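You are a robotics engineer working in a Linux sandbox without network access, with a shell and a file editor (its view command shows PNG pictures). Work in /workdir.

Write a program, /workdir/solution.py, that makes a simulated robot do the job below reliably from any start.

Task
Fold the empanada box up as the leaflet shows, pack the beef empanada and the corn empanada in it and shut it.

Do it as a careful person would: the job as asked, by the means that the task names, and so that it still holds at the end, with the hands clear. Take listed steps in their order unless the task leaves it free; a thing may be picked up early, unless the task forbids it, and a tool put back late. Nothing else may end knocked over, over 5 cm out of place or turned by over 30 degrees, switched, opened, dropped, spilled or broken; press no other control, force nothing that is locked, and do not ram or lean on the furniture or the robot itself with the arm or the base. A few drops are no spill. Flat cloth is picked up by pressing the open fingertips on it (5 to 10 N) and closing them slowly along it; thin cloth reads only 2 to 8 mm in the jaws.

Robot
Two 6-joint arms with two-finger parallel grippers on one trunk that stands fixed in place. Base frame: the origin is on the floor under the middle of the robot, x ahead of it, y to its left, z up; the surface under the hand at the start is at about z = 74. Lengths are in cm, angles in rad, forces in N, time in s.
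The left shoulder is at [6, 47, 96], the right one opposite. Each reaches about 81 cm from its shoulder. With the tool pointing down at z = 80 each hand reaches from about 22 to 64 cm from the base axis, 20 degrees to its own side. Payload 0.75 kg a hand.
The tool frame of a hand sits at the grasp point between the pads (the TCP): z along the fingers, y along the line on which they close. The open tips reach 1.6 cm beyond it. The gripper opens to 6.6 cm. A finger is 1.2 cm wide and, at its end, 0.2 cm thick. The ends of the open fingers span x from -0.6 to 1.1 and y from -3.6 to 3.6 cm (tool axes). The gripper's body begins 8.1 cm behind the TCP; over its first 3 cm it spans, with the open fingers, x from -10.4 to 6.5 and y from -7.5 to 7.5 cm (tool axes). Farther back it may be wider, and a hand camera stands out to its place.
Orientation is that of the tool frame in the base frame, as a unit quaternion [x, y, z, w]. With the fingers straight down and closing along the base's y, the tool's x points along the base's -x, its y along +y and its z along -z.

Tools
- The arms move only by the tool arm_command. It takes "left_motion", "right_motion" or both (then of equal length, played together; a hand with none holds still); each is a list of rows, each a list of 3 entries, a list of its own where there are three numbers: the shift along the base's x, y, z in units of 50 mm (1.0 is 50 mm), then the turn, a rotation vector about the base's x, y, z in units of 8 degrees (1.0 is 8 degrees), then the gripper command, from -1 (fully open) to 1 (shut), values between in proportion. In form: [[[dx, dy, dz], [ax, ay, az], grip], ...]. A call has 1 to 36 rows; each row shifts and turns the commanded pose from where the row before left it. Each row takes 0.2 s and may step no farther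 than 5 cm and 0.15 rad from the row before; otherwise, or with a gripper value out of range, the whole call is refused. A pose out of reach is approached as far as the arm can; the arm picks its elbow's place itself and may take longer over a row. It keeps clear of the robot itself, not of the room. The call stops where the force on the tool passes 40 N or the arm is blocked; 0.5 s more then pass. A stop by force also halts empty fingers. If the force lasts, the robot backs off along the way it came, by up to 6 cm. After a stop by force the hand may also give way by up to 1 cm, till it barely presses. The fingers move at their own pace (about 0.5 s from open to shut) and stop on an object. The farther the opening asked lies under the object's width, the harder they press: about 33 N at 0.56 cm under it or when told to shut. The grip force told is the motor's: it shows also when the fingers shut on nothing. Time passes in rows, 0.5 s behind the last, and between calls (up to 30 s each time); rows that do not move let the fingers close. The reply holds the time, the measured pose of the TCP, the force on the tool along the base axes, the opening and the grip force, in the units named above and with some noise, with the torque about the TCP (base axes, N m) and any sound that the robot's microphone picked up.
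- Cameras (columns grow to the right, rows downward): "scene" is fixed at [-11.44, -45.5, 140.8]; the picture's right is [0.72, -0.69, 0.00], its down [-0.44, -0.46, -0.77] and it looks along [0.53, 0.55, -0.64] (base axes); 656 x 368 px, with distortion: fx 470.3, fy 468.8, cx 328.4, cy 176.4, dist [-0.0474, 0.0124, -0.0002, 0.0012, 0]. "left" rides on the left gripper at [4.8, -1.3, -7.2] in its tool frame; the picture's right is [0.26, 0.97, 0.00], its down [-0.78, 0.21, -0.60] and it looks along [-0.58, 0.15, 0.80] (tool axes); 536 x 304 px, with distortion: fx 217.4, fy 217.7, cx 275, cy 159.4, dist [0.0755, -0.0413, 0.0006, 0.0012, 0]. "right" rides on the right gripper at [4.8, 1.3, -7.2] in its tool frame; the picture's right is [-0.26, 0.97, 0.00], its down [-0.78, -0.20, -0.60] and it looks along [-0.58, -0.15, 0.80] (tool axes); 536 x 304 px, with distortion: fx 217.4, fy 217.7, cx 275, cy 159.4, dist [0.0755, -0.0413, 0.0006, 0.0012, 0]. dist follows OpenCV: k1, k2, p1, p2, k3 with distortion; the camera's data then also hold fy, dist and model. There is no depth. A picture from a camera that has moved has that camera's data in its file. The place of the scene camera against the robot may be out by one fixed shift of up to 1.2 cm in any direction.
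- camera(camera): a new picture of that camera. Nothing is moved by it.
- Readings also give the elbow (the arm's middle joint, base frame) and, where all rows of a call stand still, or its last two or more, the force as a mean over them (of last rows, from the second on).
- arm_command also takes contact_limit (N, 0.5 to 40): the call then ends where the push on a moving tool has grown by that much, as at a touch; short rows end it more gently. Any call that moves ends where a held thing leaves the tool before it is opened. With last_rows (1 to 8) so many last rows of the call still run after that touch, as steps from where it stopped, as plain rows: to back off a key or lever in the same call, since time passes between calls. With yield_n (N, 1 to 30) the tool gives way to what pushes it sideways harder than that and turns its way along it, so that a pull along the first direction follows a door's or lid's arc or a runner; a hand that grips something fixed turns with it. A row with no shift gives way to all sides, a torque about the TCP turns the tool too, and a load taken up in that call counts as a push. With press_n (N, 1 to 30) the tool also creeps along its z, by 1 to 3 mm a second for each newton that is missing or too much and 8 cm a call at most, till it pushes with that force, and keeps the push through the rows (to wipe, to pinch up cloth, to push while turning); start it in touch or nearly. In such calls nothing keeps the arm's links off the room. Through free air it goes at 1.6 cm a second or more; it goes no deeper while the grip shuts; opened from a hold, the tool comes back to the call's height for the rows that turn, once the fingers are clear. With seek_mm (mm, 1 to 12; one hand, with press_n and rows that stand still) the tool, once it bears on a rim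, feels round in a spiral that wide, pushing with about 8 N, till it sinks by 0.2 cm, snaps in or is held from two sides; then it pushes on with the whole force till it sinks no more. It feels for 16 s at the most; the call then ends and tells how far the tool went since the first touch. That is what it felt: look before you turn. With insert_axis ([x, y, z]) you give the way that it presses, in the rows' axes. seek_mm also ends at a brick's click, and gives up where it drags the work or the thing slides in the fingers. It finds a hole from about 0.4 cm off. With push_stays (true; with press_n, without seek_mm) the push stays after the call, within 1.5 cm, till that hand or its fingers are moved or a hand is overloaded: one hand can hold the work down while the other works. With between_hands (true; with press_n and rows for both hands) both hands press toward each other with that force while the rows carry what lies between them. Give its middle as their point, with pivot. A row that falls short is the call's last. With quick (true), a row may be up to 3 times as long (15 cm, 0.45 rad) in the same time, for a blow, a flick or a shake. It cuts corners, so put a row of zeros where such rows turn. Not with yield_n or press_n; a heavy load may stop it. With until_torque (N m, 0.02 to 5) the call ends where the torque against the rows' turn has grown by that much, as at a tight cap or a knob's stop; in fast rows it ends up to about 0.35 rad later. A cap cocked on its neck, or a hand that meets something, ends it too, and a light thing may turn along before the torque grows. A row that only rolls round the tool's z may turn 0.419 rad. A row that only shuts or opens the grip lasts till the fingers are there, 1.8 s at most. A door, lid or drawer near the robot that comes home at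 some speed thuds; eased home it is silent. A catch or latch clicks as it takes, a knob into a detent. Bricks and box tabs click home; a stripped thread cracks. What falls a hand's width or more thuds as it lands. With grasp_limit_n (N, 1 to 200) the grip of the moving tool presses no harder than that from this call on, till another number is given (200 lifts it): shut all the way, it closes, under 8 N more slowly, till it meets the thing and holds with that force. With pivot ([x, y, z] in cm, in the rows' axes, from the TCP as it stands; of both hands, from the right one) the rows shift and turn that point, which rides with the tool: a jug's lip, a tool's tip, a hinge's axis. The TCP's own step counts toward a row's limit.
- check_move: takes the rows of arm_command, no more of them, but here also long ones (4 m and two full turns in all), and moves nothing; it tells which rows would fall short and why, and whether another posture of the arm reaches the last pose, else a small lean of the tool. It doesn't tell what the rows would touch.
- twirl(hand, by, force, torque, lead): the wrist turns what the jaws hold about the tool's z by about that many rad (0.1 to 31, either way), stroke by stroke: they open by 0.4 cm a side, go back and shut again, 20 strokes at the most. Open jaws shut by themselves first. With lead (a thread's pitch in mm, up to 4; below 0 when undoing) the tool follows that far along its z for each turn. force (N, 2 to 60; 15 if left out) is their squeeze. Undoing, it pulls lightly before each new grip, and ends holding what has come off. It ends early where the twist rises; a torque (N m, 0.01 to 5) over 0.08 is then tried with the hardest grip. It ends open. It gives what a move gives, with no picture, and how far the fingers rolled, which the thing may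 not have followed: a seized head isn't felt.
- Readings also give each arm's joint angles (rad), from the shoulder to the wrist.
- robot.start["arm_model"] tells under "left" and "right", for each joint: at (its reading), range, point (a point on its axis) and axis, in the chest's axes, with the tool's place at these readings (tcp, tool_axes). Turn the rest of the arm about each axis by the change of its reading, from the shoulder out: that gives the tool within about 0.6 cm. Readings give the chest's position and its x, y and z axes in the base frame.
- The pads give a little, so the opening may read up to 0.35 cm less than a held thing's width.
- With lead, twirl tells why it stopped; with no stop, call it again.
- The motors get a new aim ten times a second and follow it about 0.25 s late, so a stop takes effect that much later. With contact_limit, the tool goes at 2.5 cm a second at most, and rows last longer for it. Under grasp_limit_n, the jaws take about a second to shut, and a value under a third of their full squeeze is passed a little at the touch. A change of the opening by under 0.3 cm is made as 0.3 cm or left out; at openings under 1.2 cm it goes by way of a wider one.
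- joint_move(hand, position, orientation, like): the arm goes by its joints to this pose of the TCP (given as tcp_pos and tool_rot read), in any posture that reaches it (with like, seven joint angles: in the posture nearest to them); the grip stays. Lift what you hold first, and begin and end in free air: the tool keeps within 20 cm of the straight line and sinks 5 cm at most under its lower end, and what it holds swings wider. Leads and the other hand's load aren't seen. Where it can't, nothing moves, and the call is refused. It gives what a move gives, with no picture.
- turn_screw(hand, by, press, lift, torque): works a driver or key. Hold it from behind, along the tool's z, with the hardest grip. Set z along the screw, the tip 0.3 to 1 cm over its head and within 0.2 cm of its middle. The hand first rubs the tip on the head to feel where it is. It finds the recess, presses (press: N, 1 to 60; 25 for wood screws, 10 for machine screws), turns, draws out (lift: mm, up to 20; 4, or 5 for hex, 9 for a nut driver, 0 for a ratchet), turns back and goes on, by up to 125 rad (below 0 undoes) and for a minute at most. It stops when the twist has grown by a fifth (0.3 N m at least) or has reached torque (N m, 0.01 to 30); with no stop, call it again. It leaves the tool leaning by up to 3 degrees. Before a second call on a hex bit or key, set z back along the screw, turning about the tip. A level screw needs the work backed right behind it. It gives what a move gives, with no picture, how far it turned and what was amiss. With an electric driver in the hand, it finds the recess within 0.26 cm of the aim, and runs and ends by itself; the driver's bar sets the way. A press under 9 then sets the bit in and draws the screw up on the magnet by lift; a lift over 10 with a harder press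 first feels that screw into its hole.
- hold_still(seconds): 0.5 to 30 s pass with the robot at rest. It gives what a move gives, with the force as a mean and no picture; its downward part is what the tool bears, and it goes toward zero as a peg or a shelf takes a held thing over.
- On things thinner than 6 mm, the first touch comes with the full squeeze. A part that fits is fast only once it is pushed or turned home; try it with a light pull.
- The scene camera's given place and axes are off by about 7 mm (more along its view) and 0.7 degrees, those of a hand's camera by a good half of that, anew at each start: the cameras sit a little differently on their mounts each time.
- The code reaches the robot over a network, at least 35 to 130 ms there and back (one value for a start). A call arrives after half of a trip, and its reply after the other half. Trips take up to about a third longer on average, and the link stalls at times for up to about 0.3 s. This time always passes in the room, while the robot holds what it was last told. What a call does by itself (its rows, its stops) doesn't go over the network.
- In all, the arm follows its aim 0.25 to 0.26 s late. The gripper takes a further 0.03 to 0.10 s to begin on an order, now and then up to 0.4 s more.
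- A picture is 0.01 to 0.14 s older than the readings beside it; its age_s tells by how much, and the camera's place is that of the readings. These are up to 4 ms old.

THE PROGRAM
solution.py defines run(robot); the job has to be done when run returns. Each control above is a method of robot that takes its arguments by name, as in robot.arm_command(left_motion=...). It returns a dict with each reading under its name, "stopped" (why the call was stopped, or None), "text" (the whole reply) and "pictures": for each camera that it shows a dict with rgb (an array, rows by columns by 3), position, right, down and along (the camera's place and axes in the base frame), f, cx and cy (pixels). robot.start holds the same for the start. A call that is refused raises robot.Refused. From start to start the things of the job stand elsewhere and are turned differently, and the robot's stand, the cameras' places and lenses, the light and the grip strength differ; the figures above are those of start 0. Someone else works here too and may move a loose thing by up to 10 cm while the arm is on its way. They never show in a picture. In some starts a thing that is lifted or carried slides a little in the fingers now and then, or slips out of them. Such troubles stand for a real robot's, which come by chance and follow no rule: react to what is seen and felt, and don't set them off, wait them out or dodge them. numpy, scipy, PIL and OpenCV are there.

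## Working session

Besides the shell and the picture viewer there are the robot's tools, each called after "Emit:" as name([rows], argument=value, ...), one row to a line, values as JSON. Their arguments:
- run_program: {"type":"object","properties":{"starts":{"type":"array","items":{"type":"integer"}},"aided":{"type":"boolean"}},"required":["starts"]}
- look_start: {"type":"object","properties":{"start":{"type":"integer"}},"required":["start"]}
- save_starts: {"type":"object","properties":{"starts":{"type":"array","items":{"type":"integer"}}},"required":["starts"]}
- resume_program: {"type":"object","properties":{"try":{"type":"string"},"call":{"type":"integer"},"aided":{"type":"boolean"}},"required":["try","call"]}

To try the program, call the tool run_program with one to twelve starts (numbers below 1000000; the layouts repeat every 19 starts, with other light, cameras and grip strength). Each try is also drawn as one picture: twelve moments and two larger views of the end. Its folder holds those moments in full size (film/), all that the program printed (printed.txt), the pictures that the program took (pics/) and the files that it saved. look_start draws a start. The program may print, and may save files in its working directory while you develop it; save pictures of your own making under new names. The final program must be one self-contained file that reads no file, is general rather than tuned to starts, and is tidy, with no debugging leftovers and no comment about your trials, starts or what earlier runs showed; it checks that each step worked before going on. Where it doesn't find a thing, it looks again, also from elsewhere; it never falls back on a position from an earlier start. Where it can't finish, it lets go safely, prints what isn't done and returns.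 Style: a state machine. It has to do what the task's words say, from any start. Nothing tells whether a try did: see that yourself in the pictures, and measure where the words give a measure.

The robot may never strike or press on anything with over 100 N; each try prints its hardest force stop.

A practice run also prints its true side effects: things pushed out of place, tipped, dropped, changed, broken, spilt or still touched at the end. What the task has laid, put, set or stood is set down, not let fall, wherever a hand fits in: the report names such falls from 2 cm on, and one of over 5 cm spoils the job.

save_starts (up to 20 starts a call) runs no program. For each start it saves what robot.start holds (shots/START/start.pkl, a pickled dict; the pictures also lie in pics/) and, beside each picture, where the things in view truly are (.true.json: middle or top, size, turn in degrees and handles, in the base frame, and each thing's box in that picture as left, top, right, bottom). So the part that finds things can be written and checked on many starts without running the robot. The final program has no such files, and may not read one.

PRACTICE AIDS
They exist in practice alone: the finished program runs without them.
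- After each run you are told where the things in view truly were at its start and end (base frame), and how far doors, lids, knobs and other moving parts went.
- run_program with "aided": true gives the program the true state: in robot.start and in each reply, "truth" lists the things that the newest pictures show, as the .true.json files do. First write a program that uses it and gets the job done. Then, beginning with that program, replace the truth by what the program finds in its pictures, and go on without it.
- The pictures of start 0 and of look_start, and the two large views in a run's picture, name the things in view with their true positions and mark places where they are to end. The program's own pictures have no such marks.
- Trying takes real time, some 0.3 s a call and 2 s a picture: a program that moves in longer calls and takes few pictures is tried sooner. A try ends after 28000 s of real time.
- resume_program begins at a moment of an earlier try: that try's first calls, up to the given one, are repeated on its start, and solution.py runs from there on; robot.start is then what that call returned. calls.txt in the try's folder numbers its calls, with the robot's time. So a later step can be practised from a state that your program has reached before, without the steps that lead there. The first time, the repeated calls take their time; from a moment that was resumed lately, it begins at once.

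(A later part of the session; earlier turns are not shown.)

```bash
cd /workdir && cat src/a_geom.py src/c_motion.py
```

```text
import copy
import re

import cv2
import numpy as np
from scipy.sparse import coo_matrix
from scipy.sparse.csgraph import dijkstra
from scipy.spatial import cKDTree
from scipy.spatial.distance import cdist
from scipy.spatial.transform import Rotation

# ---------------------------------------------------------------- geometry (cm, rad, N)

TABLE = 74.0
rad, deg, norm = np.radians, np.degrees, np.linalg.norm


def vec(*values):
    return np.array(values[0] if len(values) == 1 else values, float)


EX, EY, UP = np.eye(3)
ZERO = np.zeros(3)


def turn(rotvec):
    return Rotation.from_rotvec(rotvec).as_matrix()


def rotvec(matrix):
    return Rotation.from_matrix(matrix).as_rotvec()


def turn_z(angle):
    return turn(np.multiply.outer(angle, UP))


def turn_y(angle):
    return turn(np.multiply.outer(angle, EY))


def wrap(angle):
    return (angle + np.pi) % (2 * np.pi) - np.pi


def unit(v):
    return v / (norm(v, axis=-1, keepdims=True) + 1e-12)


def apply(matrices, vectors):
    return np.einsum('...ij,...j->...i', matrices, vectors)


def tool_axes(along, closing):
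    """Tool orientation with the fingers along `along`, closing as near to `closing` as can be."""
    z = unit(vec(along))
    y = unit(closing - z * np.dot(closing, z))
    return np.column_stack([np.cross(y, z), y, z])


def leaning(toward, degrees):
    """Direction of fingers that point down and, by so many degrees, toward a level direction."""
    return np.sin(rad(degrees)) * unit(vec(toward)) - np.cos(rad(degrees)) * UP


# ---------------------------------------------------------------- the arms

SIGN = {'left': -1.0, 'right': 1.0}
UPPER_ARM, FOREARM, HAND_LENGTH, ELBOW_BEND = 30.586, 30.0, 19.98, 0.1962
JOINT_LOW = vec(-3.0, -1.75, 0.1, -2.9, 0.2, -2.98)
JOINT_HIGH = vec(3.0, 1.19, 3.0, 2.9, 2.15, 2.98)
JOINT_STIFFNESS = vec(50, 265, 227, 78, 37, 10.4)
OPEN = 6.6
TIP = vec(0.35, 0, 1.78)


def finger(side, gap=OPEN):
    """The end of one finger's inner face in the tool frame."""
    return TIP + side * gap / 2 * EY


def shoulder(hand):
    return vec(6.01, -47 * SIGN[hand], 96.0)


def linkage(hand, q):
    """Tool position and orientation, and a point and the direction of each joint's axis."""
    s, base = SIGN[hand], shoulder(hand)
    waist = turn_z(s * q[0])
    elbow = base + waist @ turn_y(q[1] + ELBOW_BEND)[:, 2] * UPPER_ARM
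    forearm = waist @ turn_y(q[1] + q[2])
    wrist = elbow + forearm[:, 2] * FOREARM
    rolled = forearm @ turn_z(s * q[3])
    tool = rolled @ turn_y(q[4]) @ turn_z(s * q[5])
    points = vec(base, base, elbow, wrist, wrist, wrist)
    axes = vec(s * UP, waist[:, 1], waist[:, 1], s * forearm[:, 2], rolled[:, 1], s * tool[:, 2])
    return wrist + tool[:, 2] * HAND_LENGTH, tool, points, axes


def inverse(hand, p, R):
    """Joint angles for tool poses (any number of them); NaN where the wrist is out of reach."""
    s = SIGN[hand]
    w = p - R[..., 2] * HAND_LENGTH - shoulder(hand)
    heading, level = np.arctan2(w[..., 1], w[..., 0]), np.hypot(w[..., 0], w[..., 1])
    span, slope = np.hypot(level, w[..., 2]), np.arctan2(level, w[..., 2])
    with np.errstate(invalid='ignore'):
        upper = slope - np.arccos((UPPER_ARM**2 + span**2 - FOREARM**2) / (2 * UPPER_ARM * span))
        fore = slope + np.arccos((FOREARM**2 + span**2 - UPPER_ARM**2) / (2 * FOREARM * span))
    c, n = np.cos(heading)[..., None], np.sin(heading)[..., None]
    outward, across = c * R[..., 0, :] + n * R[..., 1, :], c * R[..., 1, :] - n * R[..., 0, :]
    c, n = np.cos(fore)[..., None], np.sin(fore)[..., None]
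    normal, along = c * outward - n * R[..., 2, :], n * outward + c * R[..., 2, :]
    return np.stack([s * heading, upper - ELBOW_BEND, fore - upper + ELBOW_BEND,
                     s * np.arctan2(across[..., 2], normal[..., 2]),
                     np.arccos(np.clip(along[..., 2], -1, 1)),
                     s * np.arctan2(along[..., 1], -along[..., 0])], -1)


def joint_margin(q):
    return np.nan_to_num(np.minimum(q - JOINT_LOW, JOINT_HIGH - q), nan=-1).min(-1)


def gravity_torques(hand, q):
    _, tool, points, axes = linkage(hand, q)
    base, elbow, wrist = points[0], points[2], points[3]
    masses = ((0.79, base + 0.7 * (elbow - base), 2), (0.73, elbow + 0.6 * (wrist - elbow), 3),
              (0.85, wrist + 7.5 * tool[:, 2], 6))
    torques = np.zeros(6)
    for mass, centre, n in masses:
        torques[:n] += mass * 0.0981 * (np.cross(centre - points[:n], -UP) * axes[:n]).sum(1)
    return torques


# ---------------------------------------------------------------- the box
# Box frame: origin on the table under the floor's middle, y from the front wall to the lid.
# Panels that come in pairs end in '+' or '-', by the sign of their x.

HALF = 0.15


def both_halves(half):
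    return half + [(-x, y) for x, y in half[::-1]]


def blank_panels():
    """Each panel's parent, a point of its hinge, the way out from the hinge, and its flat outline."""
    panels = {
        'floor': (None, (0, 0), (0, 0), both_halves([(8.15, -7.65), (8.15, 7.65)])),
        'front': ('floor', (0, -7.65), (0, -1), both_halves([(8.15, -12.15), (8.15, -7.65)])),
        'top': ('front', (0, -12.15), (0, -1), both_halves([(7.8, -12.85), (7.8, -12.15)])),
        'inner': ('top', (0, -12.85), (0, -1), both_halves([(7.53, -17.17), (7.8, -12.85)])),
        'back': ('floor', (0, 7.65), (0, 1), both_halves([(8.15, 7.65), (8.15, 12.15)])),
        'lid': ('back', (0, 12.15), (0, 1), both_halves([(7.72, 12.15), (7.72, 26.45)])),
        'flap': ('lid', (0, 26.45), (0, 1), both_halves([(7.12, 26.45), (5.97, 30.03)]))}
    for s, end in ((1, '+'), (-1, '-')):
        pairs = {
            'side': ('floor', (8.15, 0), (1, 0), [(8.15, -7.32), (12.62, -7.32), (12.62, 7.32), (8.15, 7.32)]),
            'front ear': ('side' + end, (10.4, -7.32), (0, -1),
                          [(8.35, -7.32), (8.35, -13.14), (11.4, -13.14), (12.4, -11.3), (12.4, -7.32)]),
            'back ear': ('side' + end, (10.4, 7.32), (0, 1),
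                         [(8.35, 7.32), (12.45, 7.32), (12.45, 10.5), (11.4, 12.4), (8.35, 12.4)]),
            'wing': ('lid', (7.72, 20.5), (1, 0), [(7.72, 12.58), (9.45, 13.65), (10.55, 15.15),
                                                   (11.37, 16.75), (11.37, 24.25), (7.72, 25.75)])}
        for name, (parent, hinge, out, outline) in pairs.items():
            panels[name + end] = (parent, (s * hinge[0], hinge[1]), (s * out[0], out[1]),
                                  [(s * x, y) for x, y in outline[::s]])
    return panels


PANELS = blank_panels()
NAMES = list(PANELS)
INDEX = {name: i for i, name in enumerate(NAMES)}
COUNT = len(NAMES)
PARENT = [INDEX.get(PANELS[name][0], -1) for name in NAMES]
HINGE = vec([[*PANELS[name][1], HALF] for name in NAMES])
OUT = vec([[*PANELS[name][2], 0] for name in NAMES])
AXIS = np.cross(OUT, UP)
OUTLINE = [vec(PANELS[name][3]) for name in NAMES]
WIDTH = vec([((OUTLINE[i] - HINGE[i, :2]) @ OUT[i, :2]).max() for i in range(COUNT)])


def ancestors(i):
    return [i] + ancestors(PARENT[i]) if i > 0 else []


MOVED_BY = np.array([[j in ancestors(i) for j in range(COUNT)] for i in range(COUNT)])


def panel_frames(angles):
    """Each panel's turn and shift from its flat place, in the box frame."""
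    R, t = turn(AXIS * angles[:, None]), np.zeros((COUNT, 3))
    for i in range(1, COUNT):
        k = PARENT[i]
        R[i] = R[k] @ R[i]
        t[i] = R[k] @ HINGE[i] + t[k] - R[i] @ HINGE[i]
    return R, t


def beyond_outline(outline, xy):
    """How far points lie outside a convex, anticlockwise outline (negative inside)."""
    edges = np.roll(outline, -1, 0) - outline
    normals = unit(np.column_stack([edges[:, 1], -edges[:, 0]]))
    return (xy @ normals.T - (outline * normals).sum(1)).max(-1)


def first_panel(frames, eye, rays, skip=None):
    """The first panel that each ray meets (-1 for none), and how far along the ray."""
    nearest, panel = np.full(len(rays), np.inf), np.full(len(rays), -1)
    for i, (R, t) in enumerate(zip(*frames)):
        origin, d = (eye - t) @ R, rays @ R
        s = (HALF - origin[2]) / np.where(np.abs(d[:, 2]) < 1e-9, 1e-9, d[:, 2])
        hit = (s > 0) & (s < nearest) & (beyond_outline(OUTLINE[i], origin[:2] + s[:, None] * d[:, :2]) < 0)
        if skip is not None:
            hit &= skip != i
        nearest[hit], panel[hit] = s[hit], i
    return panel, nearest


def edge_samples(spacing=0.55):
    """Points along all panel edges: panel, hinge there (-1 on a cut edge), place, direction, way out."""
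    rows = []
    for i, outline in enumerate(OUTLINE):
        joined = [j for j in range(COUNT) if i == PARENT[j] or j == PARENT[i]]
        for a, b in zip(outline, np.roll(outline, -1, 0)):
            along, n = unit(b - a), max(1, int(norm(b - a) / spacing))
            out = vec(along[1], -along[0])
            for p in a + np.outer((np.arange(n) + 0.5) / n, b - a):
                hinges = [max(i, j) for j in joined if beyond_outline(OUTLINE[j], p + 0.05 * out) < 0]
                rows.append((i, hinges[0] if hinges else -1, *p, HALF, *along, 0, *out, 0))
    rows = vec(rows)
    return rows[:, 0].astype(int), rows[:, 1].astype(int), rows[:, 2:5], rows[:, 5:8], rows[:, 8:11]


EDGE_PANEL, EDGE_HINGE, EDGE_POINT, EDGE_ALONG, EDGE_OUT = edge_samples()


# ---------------------------------------------------------------- moving

class Trouble(Exception):
    """A step did not go as it should."""


class Path:
    """True tool poses, one per row, each with a jaw gap and the force that the tool is to exert."""

    def __init__(self, arm, origin=ZERO, axes=np.eye(3)):
        self.arm, self.origin, self.axes, self.keys = arm, origin, axes, []
        p, R = arm.aim()
        self.p, self.R = (p - origin) @ axes, axes.T @ R
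        self.gap, self.push, self.pivot = arm.gap, arm.push @ axes, arm.pivot

    def put(self, point, R, pivot=None, gap=None, push=None):
        """One row that puts `pivot` (tool frame), where the push acts, at `point`."""
        self.pivot = self.pivot if pivot is None else pivot
        self.gap = self.gap if gap is None else gap
        self.push = self.push if push is None else vec(push)
        self.p, self.R = point - R @ self.pivot, R
        self.keys.append((self.origin + self.axes @ self.p, self.axes @ R, self.gap,
                          self.axes @ self.push, self.pivot))
        return self

    def to(self, point=None, R=None, pivot=None, gap=None, push=None, step=2.5, twist=0.1, rows=1):
        """A straight line of the pivot, with an even turn and an even change of the push."""
        pivot = self.pivot if pivot is None else pivot
        start, axes, force = self.p + self.R @ pivot, self.R, self.push
        shift = ZERO if point is None else point - start
        rotation = ZERO if R is None else rotvec(R @ axes.T)
        more = ZERO if push is None else vec(push) - force
        rows = int(np.ceil(max(rows, norm(shift) / step, norm(rotation) / twist)))
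        for share in np.arange(1, rows + 1) / rows:
            self.put(start + share * shift, turn(share * rotation) @ axes, pivot, gap, force + share * more)
        return self

    def by(self, shift, **options):
        return self.to(self.p + self.R @ self.pivot + shift, **options)


class Arm:
    """Turns true poses into rows, making up for the joints' friction, sag and softness."""

    def __init__(self, hand, belief):
        self.hand, self.belief = hand, belief
        self.gap, self.push, self.pivot, self.mounted = OPEN, ZERO, TIP, False

    def read(self, reply):
        self.read_p = vec(reply[self.hand + '_tcp_pos'])
        self.read_R = Rotation.from_quat(reply[self.hand + '_tool_rot']).as_matrix()
        self.q = inverse(self.hand, self.read_p, self.read_R)
        listed = np.delete(vec(reply[self.hand + '_joint angles']), 2)
        if not np.abs(self.q - listed).max() < 0.02:
            self.q = listed
        self.opening = reply[self.hand + '_opening']

    def pose(self):
        return self.belief.tool(self.hand, self.q)

    def point(self, pivot=TIP):
        p, R = self.pose()
        return p + R @ pivot

    def holds_card(self):
        return 0.08 < self.opening < 0.5

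    def aim(self):
        return self.belief.tool(self.hand, self.aim_q)

    def lag(self, q):
        """How far the joints sag, and how far friction holds them back."""
        weight = gravity_torques(self.hand, q)
        return (-weight * vec(0, 0.0029, 0.0024, 0.013, 0.027, 0),
                vec(0.0045, 0.003 + 0.0013 * abs(weight[1]), 0.0075, 0.0025, 0.0018, 0.004))

    def settle(self, commanded=None):
        """Aim at where the arm now is; `commanded` is the pose that the robot holds, if that has changed."""
        self.commanded = self.commanded if commanded is None else commanded
        self.aim_q, self.push = self.q, ZERO
        sag, band = self.lag(self.q)
        lead = np.nan_to_num(inverse(self.hand, *self.commanded) - self.q) - sag
        self.friction = np.clip(lead / band, -1, 1)
        self.rest = lead - band * self.friction

    def row(self, p, R, gap, push, pivot):
        """Shift and turn of the commanded pose that bring the tool to this true pose with this push."""
        self.key = p, R, gap, push, pivot
        q = self.belief.joints(self.hand, p, R)
        moved = q - self.aim_q
        self.friction = np.clip(self.friction + moved / 0.001, -1, 1)
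        self.rest = self.rest * np.exp(-np.abs(moved) / 0.02)
        sag, band = self.lag(q)
        p, R, points, axes = linkage(self.hand, q)
        torques = np.cross(axes, p + R @ pivot - points) @ push / 100
        p, R = linkage(self.hand, q + sag + band * self.friction + self.rest + torques / JOINT_STIFFNESS)[:2]
        shift, rotation = p - self.commanded[0], rotvec(R @ self.commanded[1].T)
        self.commanded, self.aim_q, self.gap, self.push, self.pivot = (p, R), q, gap, push, pivot
        return shift, rotation, 1 - 2 * gap / OPEN


class Rig:
    """The robot's two arms and three cameras."""

    def __init__(self, robot):
        self.robot, self.belief, self.room = robot, Belief(), Room()
        self.arms = {hand: Arm(hand, self.belief) for hand in SIGN}
        self.left, self.right = self.arms['left'], self.arms['right']
        self.read(robot.start)
        for arm in self.arms.values():
            arm.settle((arm.read_p, arm.read_R))

    def read(self, reply):
        self.reply = reply
        for arm in self.arms.values():
            arm.read(reply)

    def view(self, camera, picture=None):
        view = View(picture or self.robot.camera(camera=camera)['pictures'][camera])
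        view.camera = camera
        if camera in self.arms:
            arm = self.arms[camera]
            view.joints, view.mount = arm.q, (arm.read_R.T @ view.R, (view.t - arm.read_p) @ arm.read_R)
        self.hide_hands(view)
        return view

    def hide_hands(self, view):
        """Blank out the parts of a view that show the robot's hands."""
        R, t = self.belief.camera(view)
        mask = np.zeros(view.light.shape, np.uint8)
        for arm in self.arms.values():
            p, axes = arm.pose()
            if arm.hand == view.camera:
                for side in (1, -1):
                    corners = (FINGER_HULL + arm.opening / 2 * EY) * [1, side, 1]
                    pixels = view.project(p + corners @ axes.T, R, t)[0]
                    cv2.fillConvexPoly(mask, cv2.convexHull(pixels.round().astype(np.int32)), 1)
            else:
                pixels, depth = view.project(hand_balls(p, axes, arm.opening), R, t)
                for pixel, distance, radius in zip(pixels, depth, RADII):
                    if distance > 2 * radius:
                        cv2.circle(mask, pixel.round().astype(int).tolist(), int(view.focal[0] * radius / distance), 1, -1)
        view.blank_out(mask)

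    def path(self, arm):
        """A new path for this arm, in the box frame."""
        return Path(arm, *on_table(self.belief.pose))

    def on_box(self, point):
        origin, axes = on_table(self.belief.pose)
        return (point - origin) @ axes

    def play(self, *paths, holding=False, **options):
        """Play paths together; raises Trouble where one is out of reach or is cut short.

        Card that leaves the fingers ends the paths only if a hand was meant to be `holding` it.
        """
        length = max(len(path.keys) for path in paths)
        keys = {path.arm: path.keys + path.keys[-1:] * (length - len(path.keys)) for path in paths}
        for arm, own in keys.items():
            q = self.belief.joints(arm.hand, *(vec([key[k] for key in own]) for k in (0, 1)), sag=False)
            if joint_margin(q).min() < -0.03:
                raise Trouble(f'out of the {arm.hand} arm\'s reach')
        for _ in range(6):
            pressing = {arm: arm.key for arm in self.arms.values() if arm not in keys and arm.push.any()}
            done = self.send(keys, options)
            if done is None:
                return
            for arm in self.arms.values() if self.reply['stopped'] else keys:
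                arm.settle(linkage(arm.hand, arm.q + arm.lag(arm.q)[0])[:2])
            if holding or 'left the tool' not in (self.reply['stopped'] or ''):
                break
            keys, length = {arm: own[done:] for arm, own in keys.items()}, length - done
            keys.update({arm: [key] * length for arm, key in pressing.items()})
        raise Trouble(self.reply['stopped'] or 'a move fell short')

    def send(self, keys, options):
        """Command the arms through these keys; None if all went well, else how many were done."""
        rows, numbers = {arm.hand + '_motion': [] for arm in keys}, []
        for number, moment in enumerate(zip(*keys.values())):
            steps = [arm.row(*key) for arm, key in zip(keys, moment)]
            parts = 1 + int(max(max(norm(shift) / 4.8, norm(rotation) / 0.143) for shift, rotation, _ in steps))
            numbers += [number] * parts
            for motion, (shift, rotation, grip) in zip(rows.values(), steps):
                motion += [[(shift / 5 / parts).tolist(), (deg(rotation) / 8 / parts).tolist(), float(grip)]] * parts
        for first in range(0, len(numbers), 36):
            self.read(self.robot.arm_command(**{k: v[first:first + 36] for k, v in rows.items()}, **options))
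            if self.reply['stopped'] or 'out of reach' in self.reply['text']:
                row = re.search(r'row (\d+)', self.reply['stopped'] or '')
                return numbers[min(first + (int(row[1]) - 1 if row else 35), len(numbers) - 1)]
        return None

    def wait(self, seconds):
        self.read(self.robot.hold_still(seconds=seconds))

    def jump(self, arm, q):
        """A move by the joints through free air, which also fixes the commanded pose."""
        p, R = linkage(arm.hand, q)[:2]
        self.read(self.robot.joint_move(hand=arm.hand, position=p.tolist(), like=np.insert(q, 2, 0).tolist(),
                                        orientation=Rotation.from_matrix(R).as_quat().tolist()))
        arm.settle((p, R))

    def leeway(self, arm, joints, gap):
        """The least gap between a hand at these joint angles and the table, the box, the room or the other arm."""
        other = self.arms[OTHER[arm.hand]]
        balls = vec([hand_balls(*self.belief.tool(arm.hand, q), gap) for q in joints])
        gaps = np.minimum(self.room.clearance(balls), balls[..., 2] - TABLE)
        if self.belief.has_box:
            gaps = np.minimum(gaps, cKDTree(standing_points(self.belief.angles)).query(self.on_box(balls))[0])
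        balls = np.concatenate([balls, [forearm_balls(arm.hand, q) for q in joints]], 1)
        others = np.concatenate([hand_balls(*other.pose(), other.gap), forearm_balls(other.hand, other.q)])
        radii = np.concatenate([RADII, [3.3] * 4])
        return min((gaps - RADII).min(), apart(balls, radii, others[None], radii).min())

    def travel(self, arm, p, R, gap=OPEN, pivot=TIP):
        """Through free air to a tool pose in the base frame, by the lowest way that keeps clear."""
        (p0, R0), best = arm.aim(), None
        for rise, drop in ((0, 0), (3, 3), (0, 8), (8, 0), (8, 8), (14, 14), (20, 20)):
            level = max(p0[2] + rise, p[2] + drop)
            stops = vec([arm.aim_q, self.belief.joints(arm.hand, vec(*p0[:2], level if rise else p0[2]), R0),
                         self.belief.joints(arm.hand, vec(*p[:2], level if drop else p[2]), R),
                         self.belief.joints(arm.hand, p, R)])
            if joint_margin(stops[1:]).min() < -0.03:
                continue
            joints = np.concatenate([np.linspace(a, b, 2 + int(np.abs((b - a) * [18, 18, 14, 9, 9, 8]).max()))[1:]
                                     for a, b in zip(stops, stops[1:]) if np.abs(b - a).max() > 0.02]
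                                    + [stops[-1:]])
            leeway = min(self.leeway(arm, joints, max(gap, arm.gap)), 2.5)
            if best is None or leeway > best[0] + 0.3:
                best = leeway, joints
            if leeway >= 2.2:
                break
        if best is None or best[0] < min(0, self.leeway(arm, [arm.aim_q], max(gap, arm.gap)) - 0.3):
            raise Trouble(f'no free way for the {arm.hand} hand')
        path = Path(arm)
        for q in best[1]:
            there, axes = self.belief.tool(arm.hand, q)
            path.put(there + axes @ pivot, axes, pivot, gap, ZERO)
        self.play(path)
        if np.abs((arm.q - arm.aim_q) * [1.5, 1.5, 1.2, 1, 1, 1]).max() > 0.022:
            self.jump(arm, arm.aim_q)
            self.play(Path(arm).to(p + R @ pivot, R, rows=2))

    def approach(self, arm, point, R, pivot, gap):
        """Travel till `pivot` is at a point of the box frame."""
        origin, axes = on_table(self.belief.pose)
        self.travel(arm, origin + axes @ (point - R @ pivot), axes @ R, gap, pivot)
```

```bash
cd /workdir && cat src/d_room.py src/e_plan.py
```

```text
# ---------------------------------------------------------------- keeping clear

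PLATE_FRONT, PLATE_TOP = 18.0, 83.5
BOARD_HALF, BOARD_LOADED = vec(7.5, 10.5), 3.5
LEAFLET_HALF, LEAFLET_DEEP, LEAFLET_HIGH = 21.0, 19.3, 26.5
FINGER_BALLS = vec([0.4, 0.2, 0.7, 0.8], [0.4, 0.6, -1.3, 1.4], [0.3, 1.3, -3.8, 2.2], [0.1, 2.0, -6.3, 2.6])
BODY_BALLS = vec([0, 5.2, -10, 2.6], [0, -5.2, -10, 2.6], [0, 0, -10, 3.0], [-4.5, 0, -13, 2.6], [-8, 0, -12, 3.2],
                 [4.2, 0, -9, 2.4], [0, 0, -14.5, 3.8], [0, 0, -19.5, 3.6])
FINGER_HULL = vec([-0.08, 0, 1.67], [0.91, 0, 1.67], [0.91, 0.2, 1.67], [-1.8, 0, -5.6], [2.35, 1.7, -3.2], [-1.8, 5, -5.6],
                  [1.6, 5, -4.4])
RADII = np.concatenate([FINGER_BALLS[:, 3].repeat(2), BODY_BALLS[:, 3]])
BODY = slice(2 * len(FINGER_BALLS), None)


def hand_balls(p, R, gap):
    """Centres of balls (RADII) that cover a hand, from the fingertips to the wrist."""
    sides = np.tile([1, -1], len(FINGER_BALLS))
    local = np.concatenate([FINGER_BALLS[:, :3].repeat(2, 0), BODY_BALLS[:, :3]])
    local[:len(sides), 1] *= sides
    spread = np.concatenate([sides, np.zeros(len(BODY_BALLS))])[:, None] * EY / 2
    local = local + spread * np.asarray(gap)[..., None, None]
    return p[..., None, :] + local @ np.swapaxes(R, -1, -2)


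def forearm_balls(hand, q):
    elbow, wrist = linkage(hand, q)[2][2:4]
    return wrist + np.outer([0.2, 0.4, 0.6, 0.8], elbow - wrist)


def apart(a, radii_a, b, radii_b):
    """The gap between each set of balls in `a` and each set in `b`."""
    gaps = [(cdist(a.reshape(-1, 3), balls) - radii_b).min(1).reshape(len(a), -1) - radii_a for balls in b]
    return np.min(gaps, 2).T


def beyond_rectangle(points, pose, half):
    """Level distance of points from a rectangle at pose (x, y, yaw); negative inside."""
    local = np.abs((points[..., :2] - pose[:2]) @ turn_z(pose[2])[:2, :2]) - half
    return norm(np.maximum(local, 0), axis=-1) + np.minimum(local.max(-1), 0)


def card_points(angles):
    """Points on the edges and across the faces of all panels, in the box frame, and their panels."""
    R, t = panel_frames(angles)
    middles = vec([[*outline.mean(0), HALF] for outline in OUTLINE])
    rim, panel = EDGE_POINT[::2], EDGE_PANEL[::2]
    points = np.concatenate([rim, (rim + middles[panel])[::2] / 2, middles])
    panel = np.concatenate([panel, panel[::2], np.arange(COUNT)])
    return apply(R[panel], points) + t[panel], panel


def standing_points(*states):
    """Points of the panels that stand up from the table in any of these states."""
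    points = np.concatenate([card_points(angles)[0] for angles in states])
    return np.concatenate([points[points[:, 2] > 0.9], [[0, 0, -99]]])


class Room:
    """The table top (a convex outline), the serving board and the leaflet's foot (x, y, yaw each)."""

    def __init__(self):
        self.table = self.board = self.leaflet = None

    def clearance(self, points):
        """Distance of points from the robot's plate, the loaded board and the leaning leaflet."""
        x, height = points[..., 0], points[..., 2] - TABLE
        gap = np.hypot(np.maximum(x - PLATE_FRONT, 0), np.maximum(points[..., 2] - PLATE_TOP, 0))
        if self.board is not None:
            gap = np.minimum(gap, np.hypot(np.maximum(beyond_rectangle(points, self.board, BOARD_HALF), 0),
                                           np.maximum(height - BOARD_LOADED, 0)))
        if self.leaflet is not None:
            local = (points[..., :2] - self.leaflet[:2]) @ turn_z(self.leaflet[2])[:2, :2]
            slope = unit(vec(LEAFLET_DEEP, LEAFLET_HIGH))
            face = np.maximum(height * slope[0] - local[..., 0] * slope[1], height - LEAFLET_HIGH)
            gap = np.minimum(gap, np.hypot(np.maximum(face, 0), np.maximum(np.abs(local[..., 1]) - LEAFLET_HALF, 0)))
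        return gap

    def flat_clearance(self, points):
        """Level distance of points on the table from the board and the leaflet."""
        gap = np.full(points.shape[:-1], 99.0)
        if self.board is not None:
            gap = beyond_rectangle(points, self.board, BOARD_HALF)
        if self.leaflet is not None:
            middle = self.leaflet + turn_z(self.leaflet[2]) @ EX * LEAFLET_DEEP / 2
            gap = np.minimum(gap, beyond_rectangle(points, middle, vec(LEAFLET_DEEP / 2, LEAFLET_HALF)))
        return gap

    def inside_table(self, points):
        return -beyond_outline(self.table, points[..., :2])


# ---------------------------------------------------------------- choosing where the hands go
# Scores are 0 at the limit of what can be done and 1 where it is comfortable.

OTHER = {'left': 'right', 'right': 'left'}
HOLD_FORCE = 23.0


def on_table(pose):
    """Origin and axes of a box at pose (x, y, yaw)."""
    return vec(pose[0], pose[1], TABLE), turn_z(pose[2])


def tool_keys(stops):
    """Tool poses and gaps from stops that each give a point, the tool's axes, its pivot at that point, and the gap."""
    return [(point - R @ pivot, R, gap) for point, R, pivot, gap in stops]


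class Poses:
    """Tool poses in the box frame; the last axis runs over the moments of one stroke."""

    def __init__(self, strokes):
        self.p, self.R, self.gap = (vec([[key[k] for key in keys] for keys in strokes]) for k in range(3))
        self.balls = hand_balls(self.p, self.R, self.gap)
        self.above_table = (self.balls[..., 2] - RADII)[..., BODY].min((1, 2))

    def comfort(self, rig, hand, pose, spare=0.0, among=slice(None)):
        """How well an arm reaches each stroke and keeps clear of the room, with the box at `pose`."""
        origin, axes = on_table(pose)
        q = rig.belief.joints(hand, origin + self.p[among] @ axes.T, axes @ self.R[among], sag=False)
        score = np.minimum((joint_margin(q).min(-1) - 0.02 - spare) / 0.12, self.above_table[among] / 1.5)
        score[(np.abs(np.diff(q, axis=1)) > np.pi).any((1, 2))] = -1
        near = score > 0
        gaps = rig.room.clearance(origin + self.balls[among][near] @ axes.T) - RADII
        score[near] = np.minimum(score[near], (gaps.min((1, 2)) - 0.5) / 2.5)
        return score


class Hold:
    """Fingertips pressed on a spot of the box."""

    def __init__(self, spot, R, lean, gap, force=HOLD_FORCE):
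        self.spot, self.R, self.lean, self.gap, self.force = spot, R, lean, gap, force
        self.pivot = TIP - 0.5 * EX * np.sign(np.round(R[2, 0], 2))
        self.keys = tool_keys([(spot, R, self.pivot, gap)])


def clear_of(holds, standing):
    balls = Poses([hold.keys for hold in holds]).balls[:, 0]
    free = (cKDTree(standing).query(balls)[0] - RADII).min(1) > 0.7
    return [hold for hold, ok in zip(holds, free) if ok]


def holds_on(panels, standing):
    """Ways to press both open fingertips on these flat panels, clear of the standing ones."""
    outlines = [OUTLINE[INDEX[name]] for name in panels]
    spots = vec([(x, y, 2 * HALF) for x in np.arange(-9.9, 10, 3.3) for y in np.arange(-15.3, 26, 2.9)])
    holds = []
    for heading in rad(np.arange(0, 360, 30)):
        toward = turn_z(heading) @ EX
        across = np.cross(toward, UP)
        rim = spots[:, None, :2] + vec([a * 4.2 * across + b * 0.9 * toward for a in (1, -1) for b in (1, -1)])[:, :2]
        inside = (np.min([beyond_outline(outline, rim) for outline in outlines], 0) < 0).all(1)
        for lean in (-18, 5, 20, 31, 40):
            R = tool_axes(leaning(toward, lean), -across)
            holds += [Hold(spot, R, lean, OPEN) for spot in spots[inside]]
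    return clear_of(holds, standing)


def holds_from_behind(standing):
    """Ways to press the shut fingertips on the floor, reaching in between the back ears."""
    return clear_of([Hold(vec(x, y, 2 * HALF), tool_axes(leaning(turn_z(rad(skew)) @ -EY, lean), closing), lean, 0)
                     for x in (-2, 0, 2) for y in (2, 3.5, 5) for skew in range(-45, 46, 15) for lean in (20, 31, 40)
                     for closing in (np.cross(turn_z(rad(skew)) @ EY, UP), -np.cross(turn_z(rad(skew)) @ EY, UP), UP, -UP)],
                    standing)


class Job:
    """A step done by one hand while the other presses the box on the table.

    A subclass gives `ways` to do it, their `keys` (tool poses) and `load` (the twist on the holding hand).
    """

    def prepare(self, holds):
        self.holds = holds
        self.work = Poses([self.keys(way) for way in self.ways])
        self.hold = Poses([hold.keys for hold in holds])
        gaps = apart(self.hold.balls[:, -1], RADII, self.work.balls.reshape(len(self.ways), -1, 3),
                     np.tile(RADII, self.work.p.shape[1])).T
        spots = vec([hold.spot for hold in holds])
        twist = vec([self.load(way, spots) for way in self.ways])
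        self.together = np.minimum((gaps - 1.0) / 3.0, (125 - twist) / 70)
        self.liking = (vec([self.like(way) for way in self.ways])[:, None] - twist / 500
                       - vec([abs(hold.lean) for hold in holds]) / 400)

    def like(self, way):
        return 0.0

    def stance(self, rig, pose, least=0.0):
        """The best (score, working hand, way, hold) with the box at `pose`; None if all score under `least`."""
        best = None
        for hand in SIGN:
            work = self.work.comfort(rig, hand, pose)
            ways = np.flatnonzero(work > least)
            holds = np.flatnonzero((self.together[ways] > least).any(0))
            if len(holds) == 0:
                continue
            hold = self.hold.comfort(rig, OTHER[hand], pose, 0.06, holds)
            score = np.minimum(np.minimum(work[ways, None], hold), self.together[np.ix_(ways, holds)])
            liked = np.where(score > least, np.minimum(score, 1) + self.liking[np.ix_(ways, holds)], -np.inf)
            i, j = np.unravel_index(liked.argmax(), liked.shape)
            if score[i, j] > least and (best is None or liked[i, j] > best[0]):
                best = (liked[i, j], min(score[i, j], 1), hand, self.ways[ways[i]], self.holds[holds[j]])
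        return best and best[1:]
```

```bash
cd /workdir && sed -n 1,280p src/f_steps.py
```

```text
# ---------------------------------------------------------------- folding

TRAY_FLAT = ('floor', 'front', 'top', 'inner', 'back')
CREASING = 20


def with_angle(angles, name, degrees):
    return np.where(np.arange(COUNT) == INDEX[name], rad(degrees), angles)


def with_stand(angles, back, slope):
    """The angles with the back wall at one angle and the lid at a slope against the table."""
    return with_angle(with_angle(angles, 'back', back), 'lid', slope - back)


def lying_flat(angles, names):
    """Those of these panels that lie on the table."""
    return [name for name in names if np.abs(angles[MOVED_BY[INDEX[name]]]).sum() < rad(6)]


class EdgeLift(Job):
    """Carries a flat panel's edge up on a leaning fingertip."""

    PUSH, CARRY, STRAIGHTEN = 9.0, 40, 0

    def __init__(self, name, width, places, leans, skews=(0, -30, 30)):
        i = INDEX[name]
        self.name, self.width, self.hinge, self.out, self.axis = name, width, HINGE[i], OUT[i], AXIS[i]
        self.ways = [(place, skew, side, lean) for place in places for skew in skews for side in (1, -1)
                     for lean in leans]

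    def like(self, way):
        return -abs(way[1]) / 150 - way[3] / 150

    def load(self, way, spots):
        return self.PUSH * np.abs((spots - self.hinge) @ self.axis - way[0])

    def tool(self, way):
        """The tool's axes, and the leading corner of its lower fingertip."""
        _, skew, side, lean = way
        out = turn_z(rad(skew)) @ self.out
        R = tool_axes(leaning(-out, lean), side * out)
        return R, finger(side) - 0.5 * EX * np.sign(np.round(R[:, 0] @ self.out, 3))

    def at(self, way, out, height):
        return self.hinge + way[0] * self.axis + out * self.out + (height - HALF) * UP

    def along(self, degrees):
        return np.cos(rad(degrees)) * self.out + np.sin(rad(degrees)) * UP

    def on(self, way, degrees, radius, under=0.0):
        return self.hinge + way[0] * self.axis + radius * self.along(degrees) - under * self.along(degrees + 90)

    def hover(self, way):
        R, pivot = self.tool(way)
        return self.at(way, self.width + 0.7, 4.0), R, pivot, OPEN

    def touch_down(self, rig, arm, way):
        """Set the fingertip on the table outside the edge; returns the height that it reads there."""
        R, pivot = self.tool(way)
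        landing = self.at(way, self.width + 0.6, 0)
        rig.play(rig.path(arm).to(landing + 0.7 * UP, R, pivot, OPEN).to(landing, push=-4 * UP, step=0.25).to(rows=1))
        return rig.on_box(arm.point(pivot))[2] * UP

    def lift_edge(self, rig, arm, holder, way):
        """Press on the edge and carry it up far enough to leave a lasting bend; returns the table's level."""
        level = self.touch_down(rig, arm, way)
        path = rig.path(arm).to(self.at(way, self.width, 0) + level, push=-self.PUSH * self.out - 2 * UP, rows=6)
        for height in np.concatenate([np.arange(1, 7) * 0.07, np.arange(0.7, rad(self.CARRY) * self.width, 0.35)]):
            degrees = deg(height / self.width)
            R = self.tool((*way[:3], way[3] - np.interp(degrees, (8, 30), (0, self.STRAIGHTEN))))[0]
            path.put(self.on(way, degrees, self.width, HALF) + level, R, push=-self.PUSH * self.along(degrees)
                     + min(self.PUSH / 4, 6 * height - 2) * self.along(degrees + 90))
        rig.play(path, rig.path(holder).to(rows=2).to(push=(self.PUSH - 5) * self.out - HOLD_FORCE * UP, rows=4))
        return level

    def let_down(self, rig, arm, holder, way):
        rig.play(rig.path(arm).to(self.on(way, 0.6 * self.CARRY, self.width + 0.6), push=ZERO, rows=4)
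                 .to(self.at(way, self.width + 0.9, 0.5), self.tool(way)[0], step=1.0),
                 rig.path(holder).to(push=-HOLD_FORCE * UP, rows=4))


class SideStart(EdgeLift):
    """Gets a side off the table: lifts the tip of one of its ears, grips that and pulls the side up by it."""

    PUSH, CARRY, RAISE = 7.0, 45, 42

    def __init__(self, ear, angles):
        super().__init__(ear, WIDTH[INDEX[ear]], (0,), (14, 26), (0,))
        self.side = PARENT[INDEX[ear]]
        self.prepare(holds_on(['floor'], standing_points(angles, with_angle(angles, NAMES[self.side], self.RAISE))))

    def load(self, way, spots):
        return np.maximum(super().load(way, spots), 60 - 12 * spots @ self.out)

    def grip(self, way, raised=0.0):
        """The fingertips' place and the tool's axes on the ear, with the side at this angle."""
        slope, swing = 90 - max(way[3], 33), turn(rad(raised) * AXIS[self.side])
        return (HINGE[self.side] + swing @ (self.on(way, slope, 2.6) - HINGE[self.side]),
                swing @ tool_axes(-self.along(slope), way[2] * self.out))

    def keys(self, way):
        R, pivot = self.tool(way)
        grips = (self.grip(way, raised) for raised in (0, self.RAISE))
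        return [(self.at(way, self.width + 1, 0) - R @ pivot, R, OPEN)] + [(p - R @ TIP, R, 3) for p, R in grips]

    def perform(self, rig, arm, holder, way):
        for attempt in range(4):
            if attempt or rig.belief.angle(self.name) < 12:
                self.lift_edge(rig, arm, holder, way)
                self.let_down(rig, arm, holder, way)
            point, R = self.grip(way)
            path = rig.path(arm).to(self.at(way, self.width + 0.9, 0.5), R, finger(way[2]))
            path.to(self.at(way, self.width - 0.9, 0.55), rows=3).to(point, pivot=TIP, gap=4.0, rows=3)
            rig.play(path.to(gap=0, rows=4).to(rows=2))
            if arm.holds_card():
                break
            rig.play(rig.path(arm).to(gap=OPEN, rows=2).to(*self.hover(way)))
        else:
            raise Trouble('the ear did not come up')
        path = rig.path(arm)
        for raised in (*np.linspace(5, self.RAISE, 7), self.RAISE, self.RAISE, 30, 22, 15):
            point, R = self.grip(way, raised)
            tangent = unit(np.cross(AXIS[self.side], point - HINGE[self.side]))
            path.put(point, R, push=min(4.5, raised / 3) * tangent)
        rig.play(path)
        inward = -0.8 * np.sign(self.hinge[0]) * EX
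        path = rig.path(arm).to(gap=3.0, push=ZERO, rows=3).by(-4.5 * R[:, 2])
        path.to(self.at(way, 2.8, 5) + inward, self.tool(way)[0], gap=0).to(self.at(way, 3.0, 1.6) + inward, step=1.2)
        rig.play(path.to(self.at(way, 3.7, 0.35) + inward, push=-7 * UP, rows=4).to(rows=2))
        rig.wait(CREASING / 2)
        rig.play(rig.path(arm).by(4 * UP, push=ZERO))


class Fold(EdgeLift):
    """Folds a side, a wing or the flap right over, so that it springs back to upright."""

    def __init__(self, name, angles):
        super().__init__(name, WIDTH[INDEX[name]], (-2.3, 0, 2.3) if 'wing' in name else (-5.7, 0, 5.7),
                         (22,))
        self.over = 136 if 'side' in name else 170
        if 'side' in name:
            panels = lying_flat(angles, ('floor', 'front', 'back', 'lid'))
            self.bent_end = np.sign(angles[INDEX['back ear' + name[-1]]] - angles[INDEX['front ear' + name[-1]]])
        else:
            panels = lying_flat(angles, ('lid', 'wing+', 'wing-', 'flap'))
        self.prepare(holds_on([other for other in panels if other != name],
                              standing_points(*(with_angle(angles, name, a) for a in (30, 90, 130, self.over)))))

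    def load(self, way, spots):
        if 'side' not in self.name:
            return super().load(way, spots)
        y, pushed = spots[:, 1], self.at(way, 0, 0)[1]
        tipping = np.select([y > 12.15, y > 7.65, y < -7.65], [12.15 - pushed, 7.65 - pushed, pushed + 7.65])
        pinning_ear = (y * self.bent_end > 1) & (y < 13)
        return np.max([0.7 * super().load(way, spots), 10 * tipping, 100 * pinning_ear], 0)

    def keys(self, way):
        R, pivot = self.tool(way)
        points = (self.at(way, self.width + 0.8, 0), self.on(way, 70, self.width + 2),
                  self.on(way, self.over, self.width - 1, 0.3))
        return [(point - R @ pivot, R, OPEN) for point in points]

    def perform(self, rig, arm, holder, way):
        level = self.touch_down(rig, arm, way)
        radius = self.width - 1.1

        def sweep(path, angles):
            for degrees in angles:
                path.put(self.on(way, degrees, radius + np.interp(degrees, (15, 60), (0.6, 0)), 0.2), path.R,
                         push=(2 + 8 * (degrees / 176)**2) * self.along(degrees + 90))
            return path

        path = rig.path(arm).to(self.at(way, self.width - 0.5, 0) + level, push=-3 * self.out - 1.5 * UP, rows=5)
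        rig.play(sweep(path, [7, 12, *np.linspace(19, self.over, 14)]).to(rows=2))
        rig.wait(CREASING)
        path = sweep(rig.path(arm), np.linspace(self.over - 10, 100, 4))
        rig.play(path.to(self.on(way, 65, radius + 0.5, 0.3), push=ZERO, rows=3).by(4 * UP))


class Twist(Job):
    """Grips a panel that stands free and twists it round its crease.

    The fingertips go to `spot` of the flat blank; they point along `down`, slanted toward the crease.
    The closing jaws themselves bend the panel as far as FROM.
    """

    FROM, LOOSE = 0, 3.0

    def __init__(self, name, angles, spot, down, slants, holds):
        self.name, self.angles, self.spot, self.down = name, angles, vec(*spot, HALF), down
        self.now = max(deg(angles[INDEX[name]]), self.FROM)
        self.sweep = (self.now, (self.now + self.OVER) / 2, 0.6 * self.OVER, self.OVER)
        self.ways = [(slant, side) for slant in slants for side in (1, -1)]
        self.prepare(holds_on(lying_flat(angles, holds), standing_points(*map(self.state, self.sweep))))

    def state(self, degrees):
        return with_angle(self.angles, self.name, degrees)

    def like(self, way):
        return -abs(way[0] - self.ways[0][0]) / 100

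    def load(self, way, spots):
        return 2 * norm(spots - self.grip(way, 90)[0], axis=1)

    def grip(self, way, degrees):
        """The fingertips' place and the tool's axes with the panel at this angle."""
        (slant, side), i = way, INDEX[self.name]
        R, t = panel_frames(self.state(degrees))
        fingers = np.cos(rad(slant)) * self.down - np.sin(rad(slant)) * OUT[i]
        return R[i] @ self.spot + t[i], R[i] @ tool_axes(fingers, side * UP)

    def hover(self, way):
        point, R = self.grip(way, self.now)
        return point - 5 * R[:, 2], R, TIP, OPEN

    def keys(self, way):
        grips = [self.hover(way)[:2], *(self.grip(way, a) for a in self.sweep), self.leave(way)]
        return [(point - R @ TIP, R, 3) for point, R in grips]

    def leave(self, way):
        point, R = self.grip(way, 0.6 * self.OVER)
        return point - 5 * R[:, 2], R

    def perform(self, rig, arm, holder, way):
        def turning(start, end):
            path = rig.path(arm)
            for degrees in np.linspace(start, end, 2 + int(abs(end - start) / 7))[1:]:
                path.put(*self.grip(way, degrees))
            return path

        point, R = self.grip(way, self.now)
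        rig.play(rig.path(arm).to(point - 3.5 * R[:, 2], R, TIP).to(point, step=1.2).to(gap=0, rows=5).to(rows=2))
        if not arm.holds_card():
            raise Trouble(f'the {self.name} is not in the fingers')
        rig.play(turning(self.now, self.OVER), holding=True)
        rig.wait(CREASING)
        rig.play(turning(self.OVER, 0.6 * self.OVER).to(gap=self.LOOSE, rows=4).to(*self.leave(way), step=1.5))


class Ear(Twist):
    """Folds an ear of a standing side in: a front one to spring against its wall, a back one to stand square."""

    def __init__(self, name, angles):
        self.OVER, high, out = (122, 1.9, 2.9) if 'front' in name else (150, 2.7, 3.7)
        i, side = INDEX[name], PARENT[INDEX[name]]
        spot = HINGE[side] + HINGE[i, 1] * EY + high * OUT[side] + out * OUT[i]
        super().__init__(name, with_angle(angles, NAMES[side], 87), spot[:2], -OUT[side], (0, 15, -15),
                         TRAY_FLAT + ('lid',))


class WingTwist(Twist):
    """Bends a wing of the raised lid."""

    FROM, OVER = 32, 128

    def __init__(self, name, angles):
        super().__init__(name, angles, (9.2 * OUT[INDEX[name], 0], 22.3), -EY, (45, 33, 57), ('floor',))


class FlapTwist(Job):
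    """Grips the flap of the raised lid, bends it, and draws the back wall up by it.

    A stop is the back wall's angle, the lid's slope and the flap's angle; the hand rests at every other one.
    """

    STOPS = ((0, 25, 65), (0, 14, 100), (0, 50, 35), (70, 80, 22), (40, 76, 28))

    def __init__(self, angles):
        self.name, self.angles = 'flap', angles
        back, lid, flap = deg(angles[[INDEX['back'], INDEX['lid'], INDEX['flap']]])
        self.stops = vec((back, back + lid, min(max(flap, 25), 45)), *self.STOPS)
        self.ways = [(slant, side) for slant in (0, 18, -18) for side in (1, -1)]
        self.prepare(holds_on(['floor'], standing_points(*map(self.state, self.stops))))

    def state(self, stop):
        return with_angle(with_stand(self.angles, *stop[:2]), 'flap', stop[2])
```

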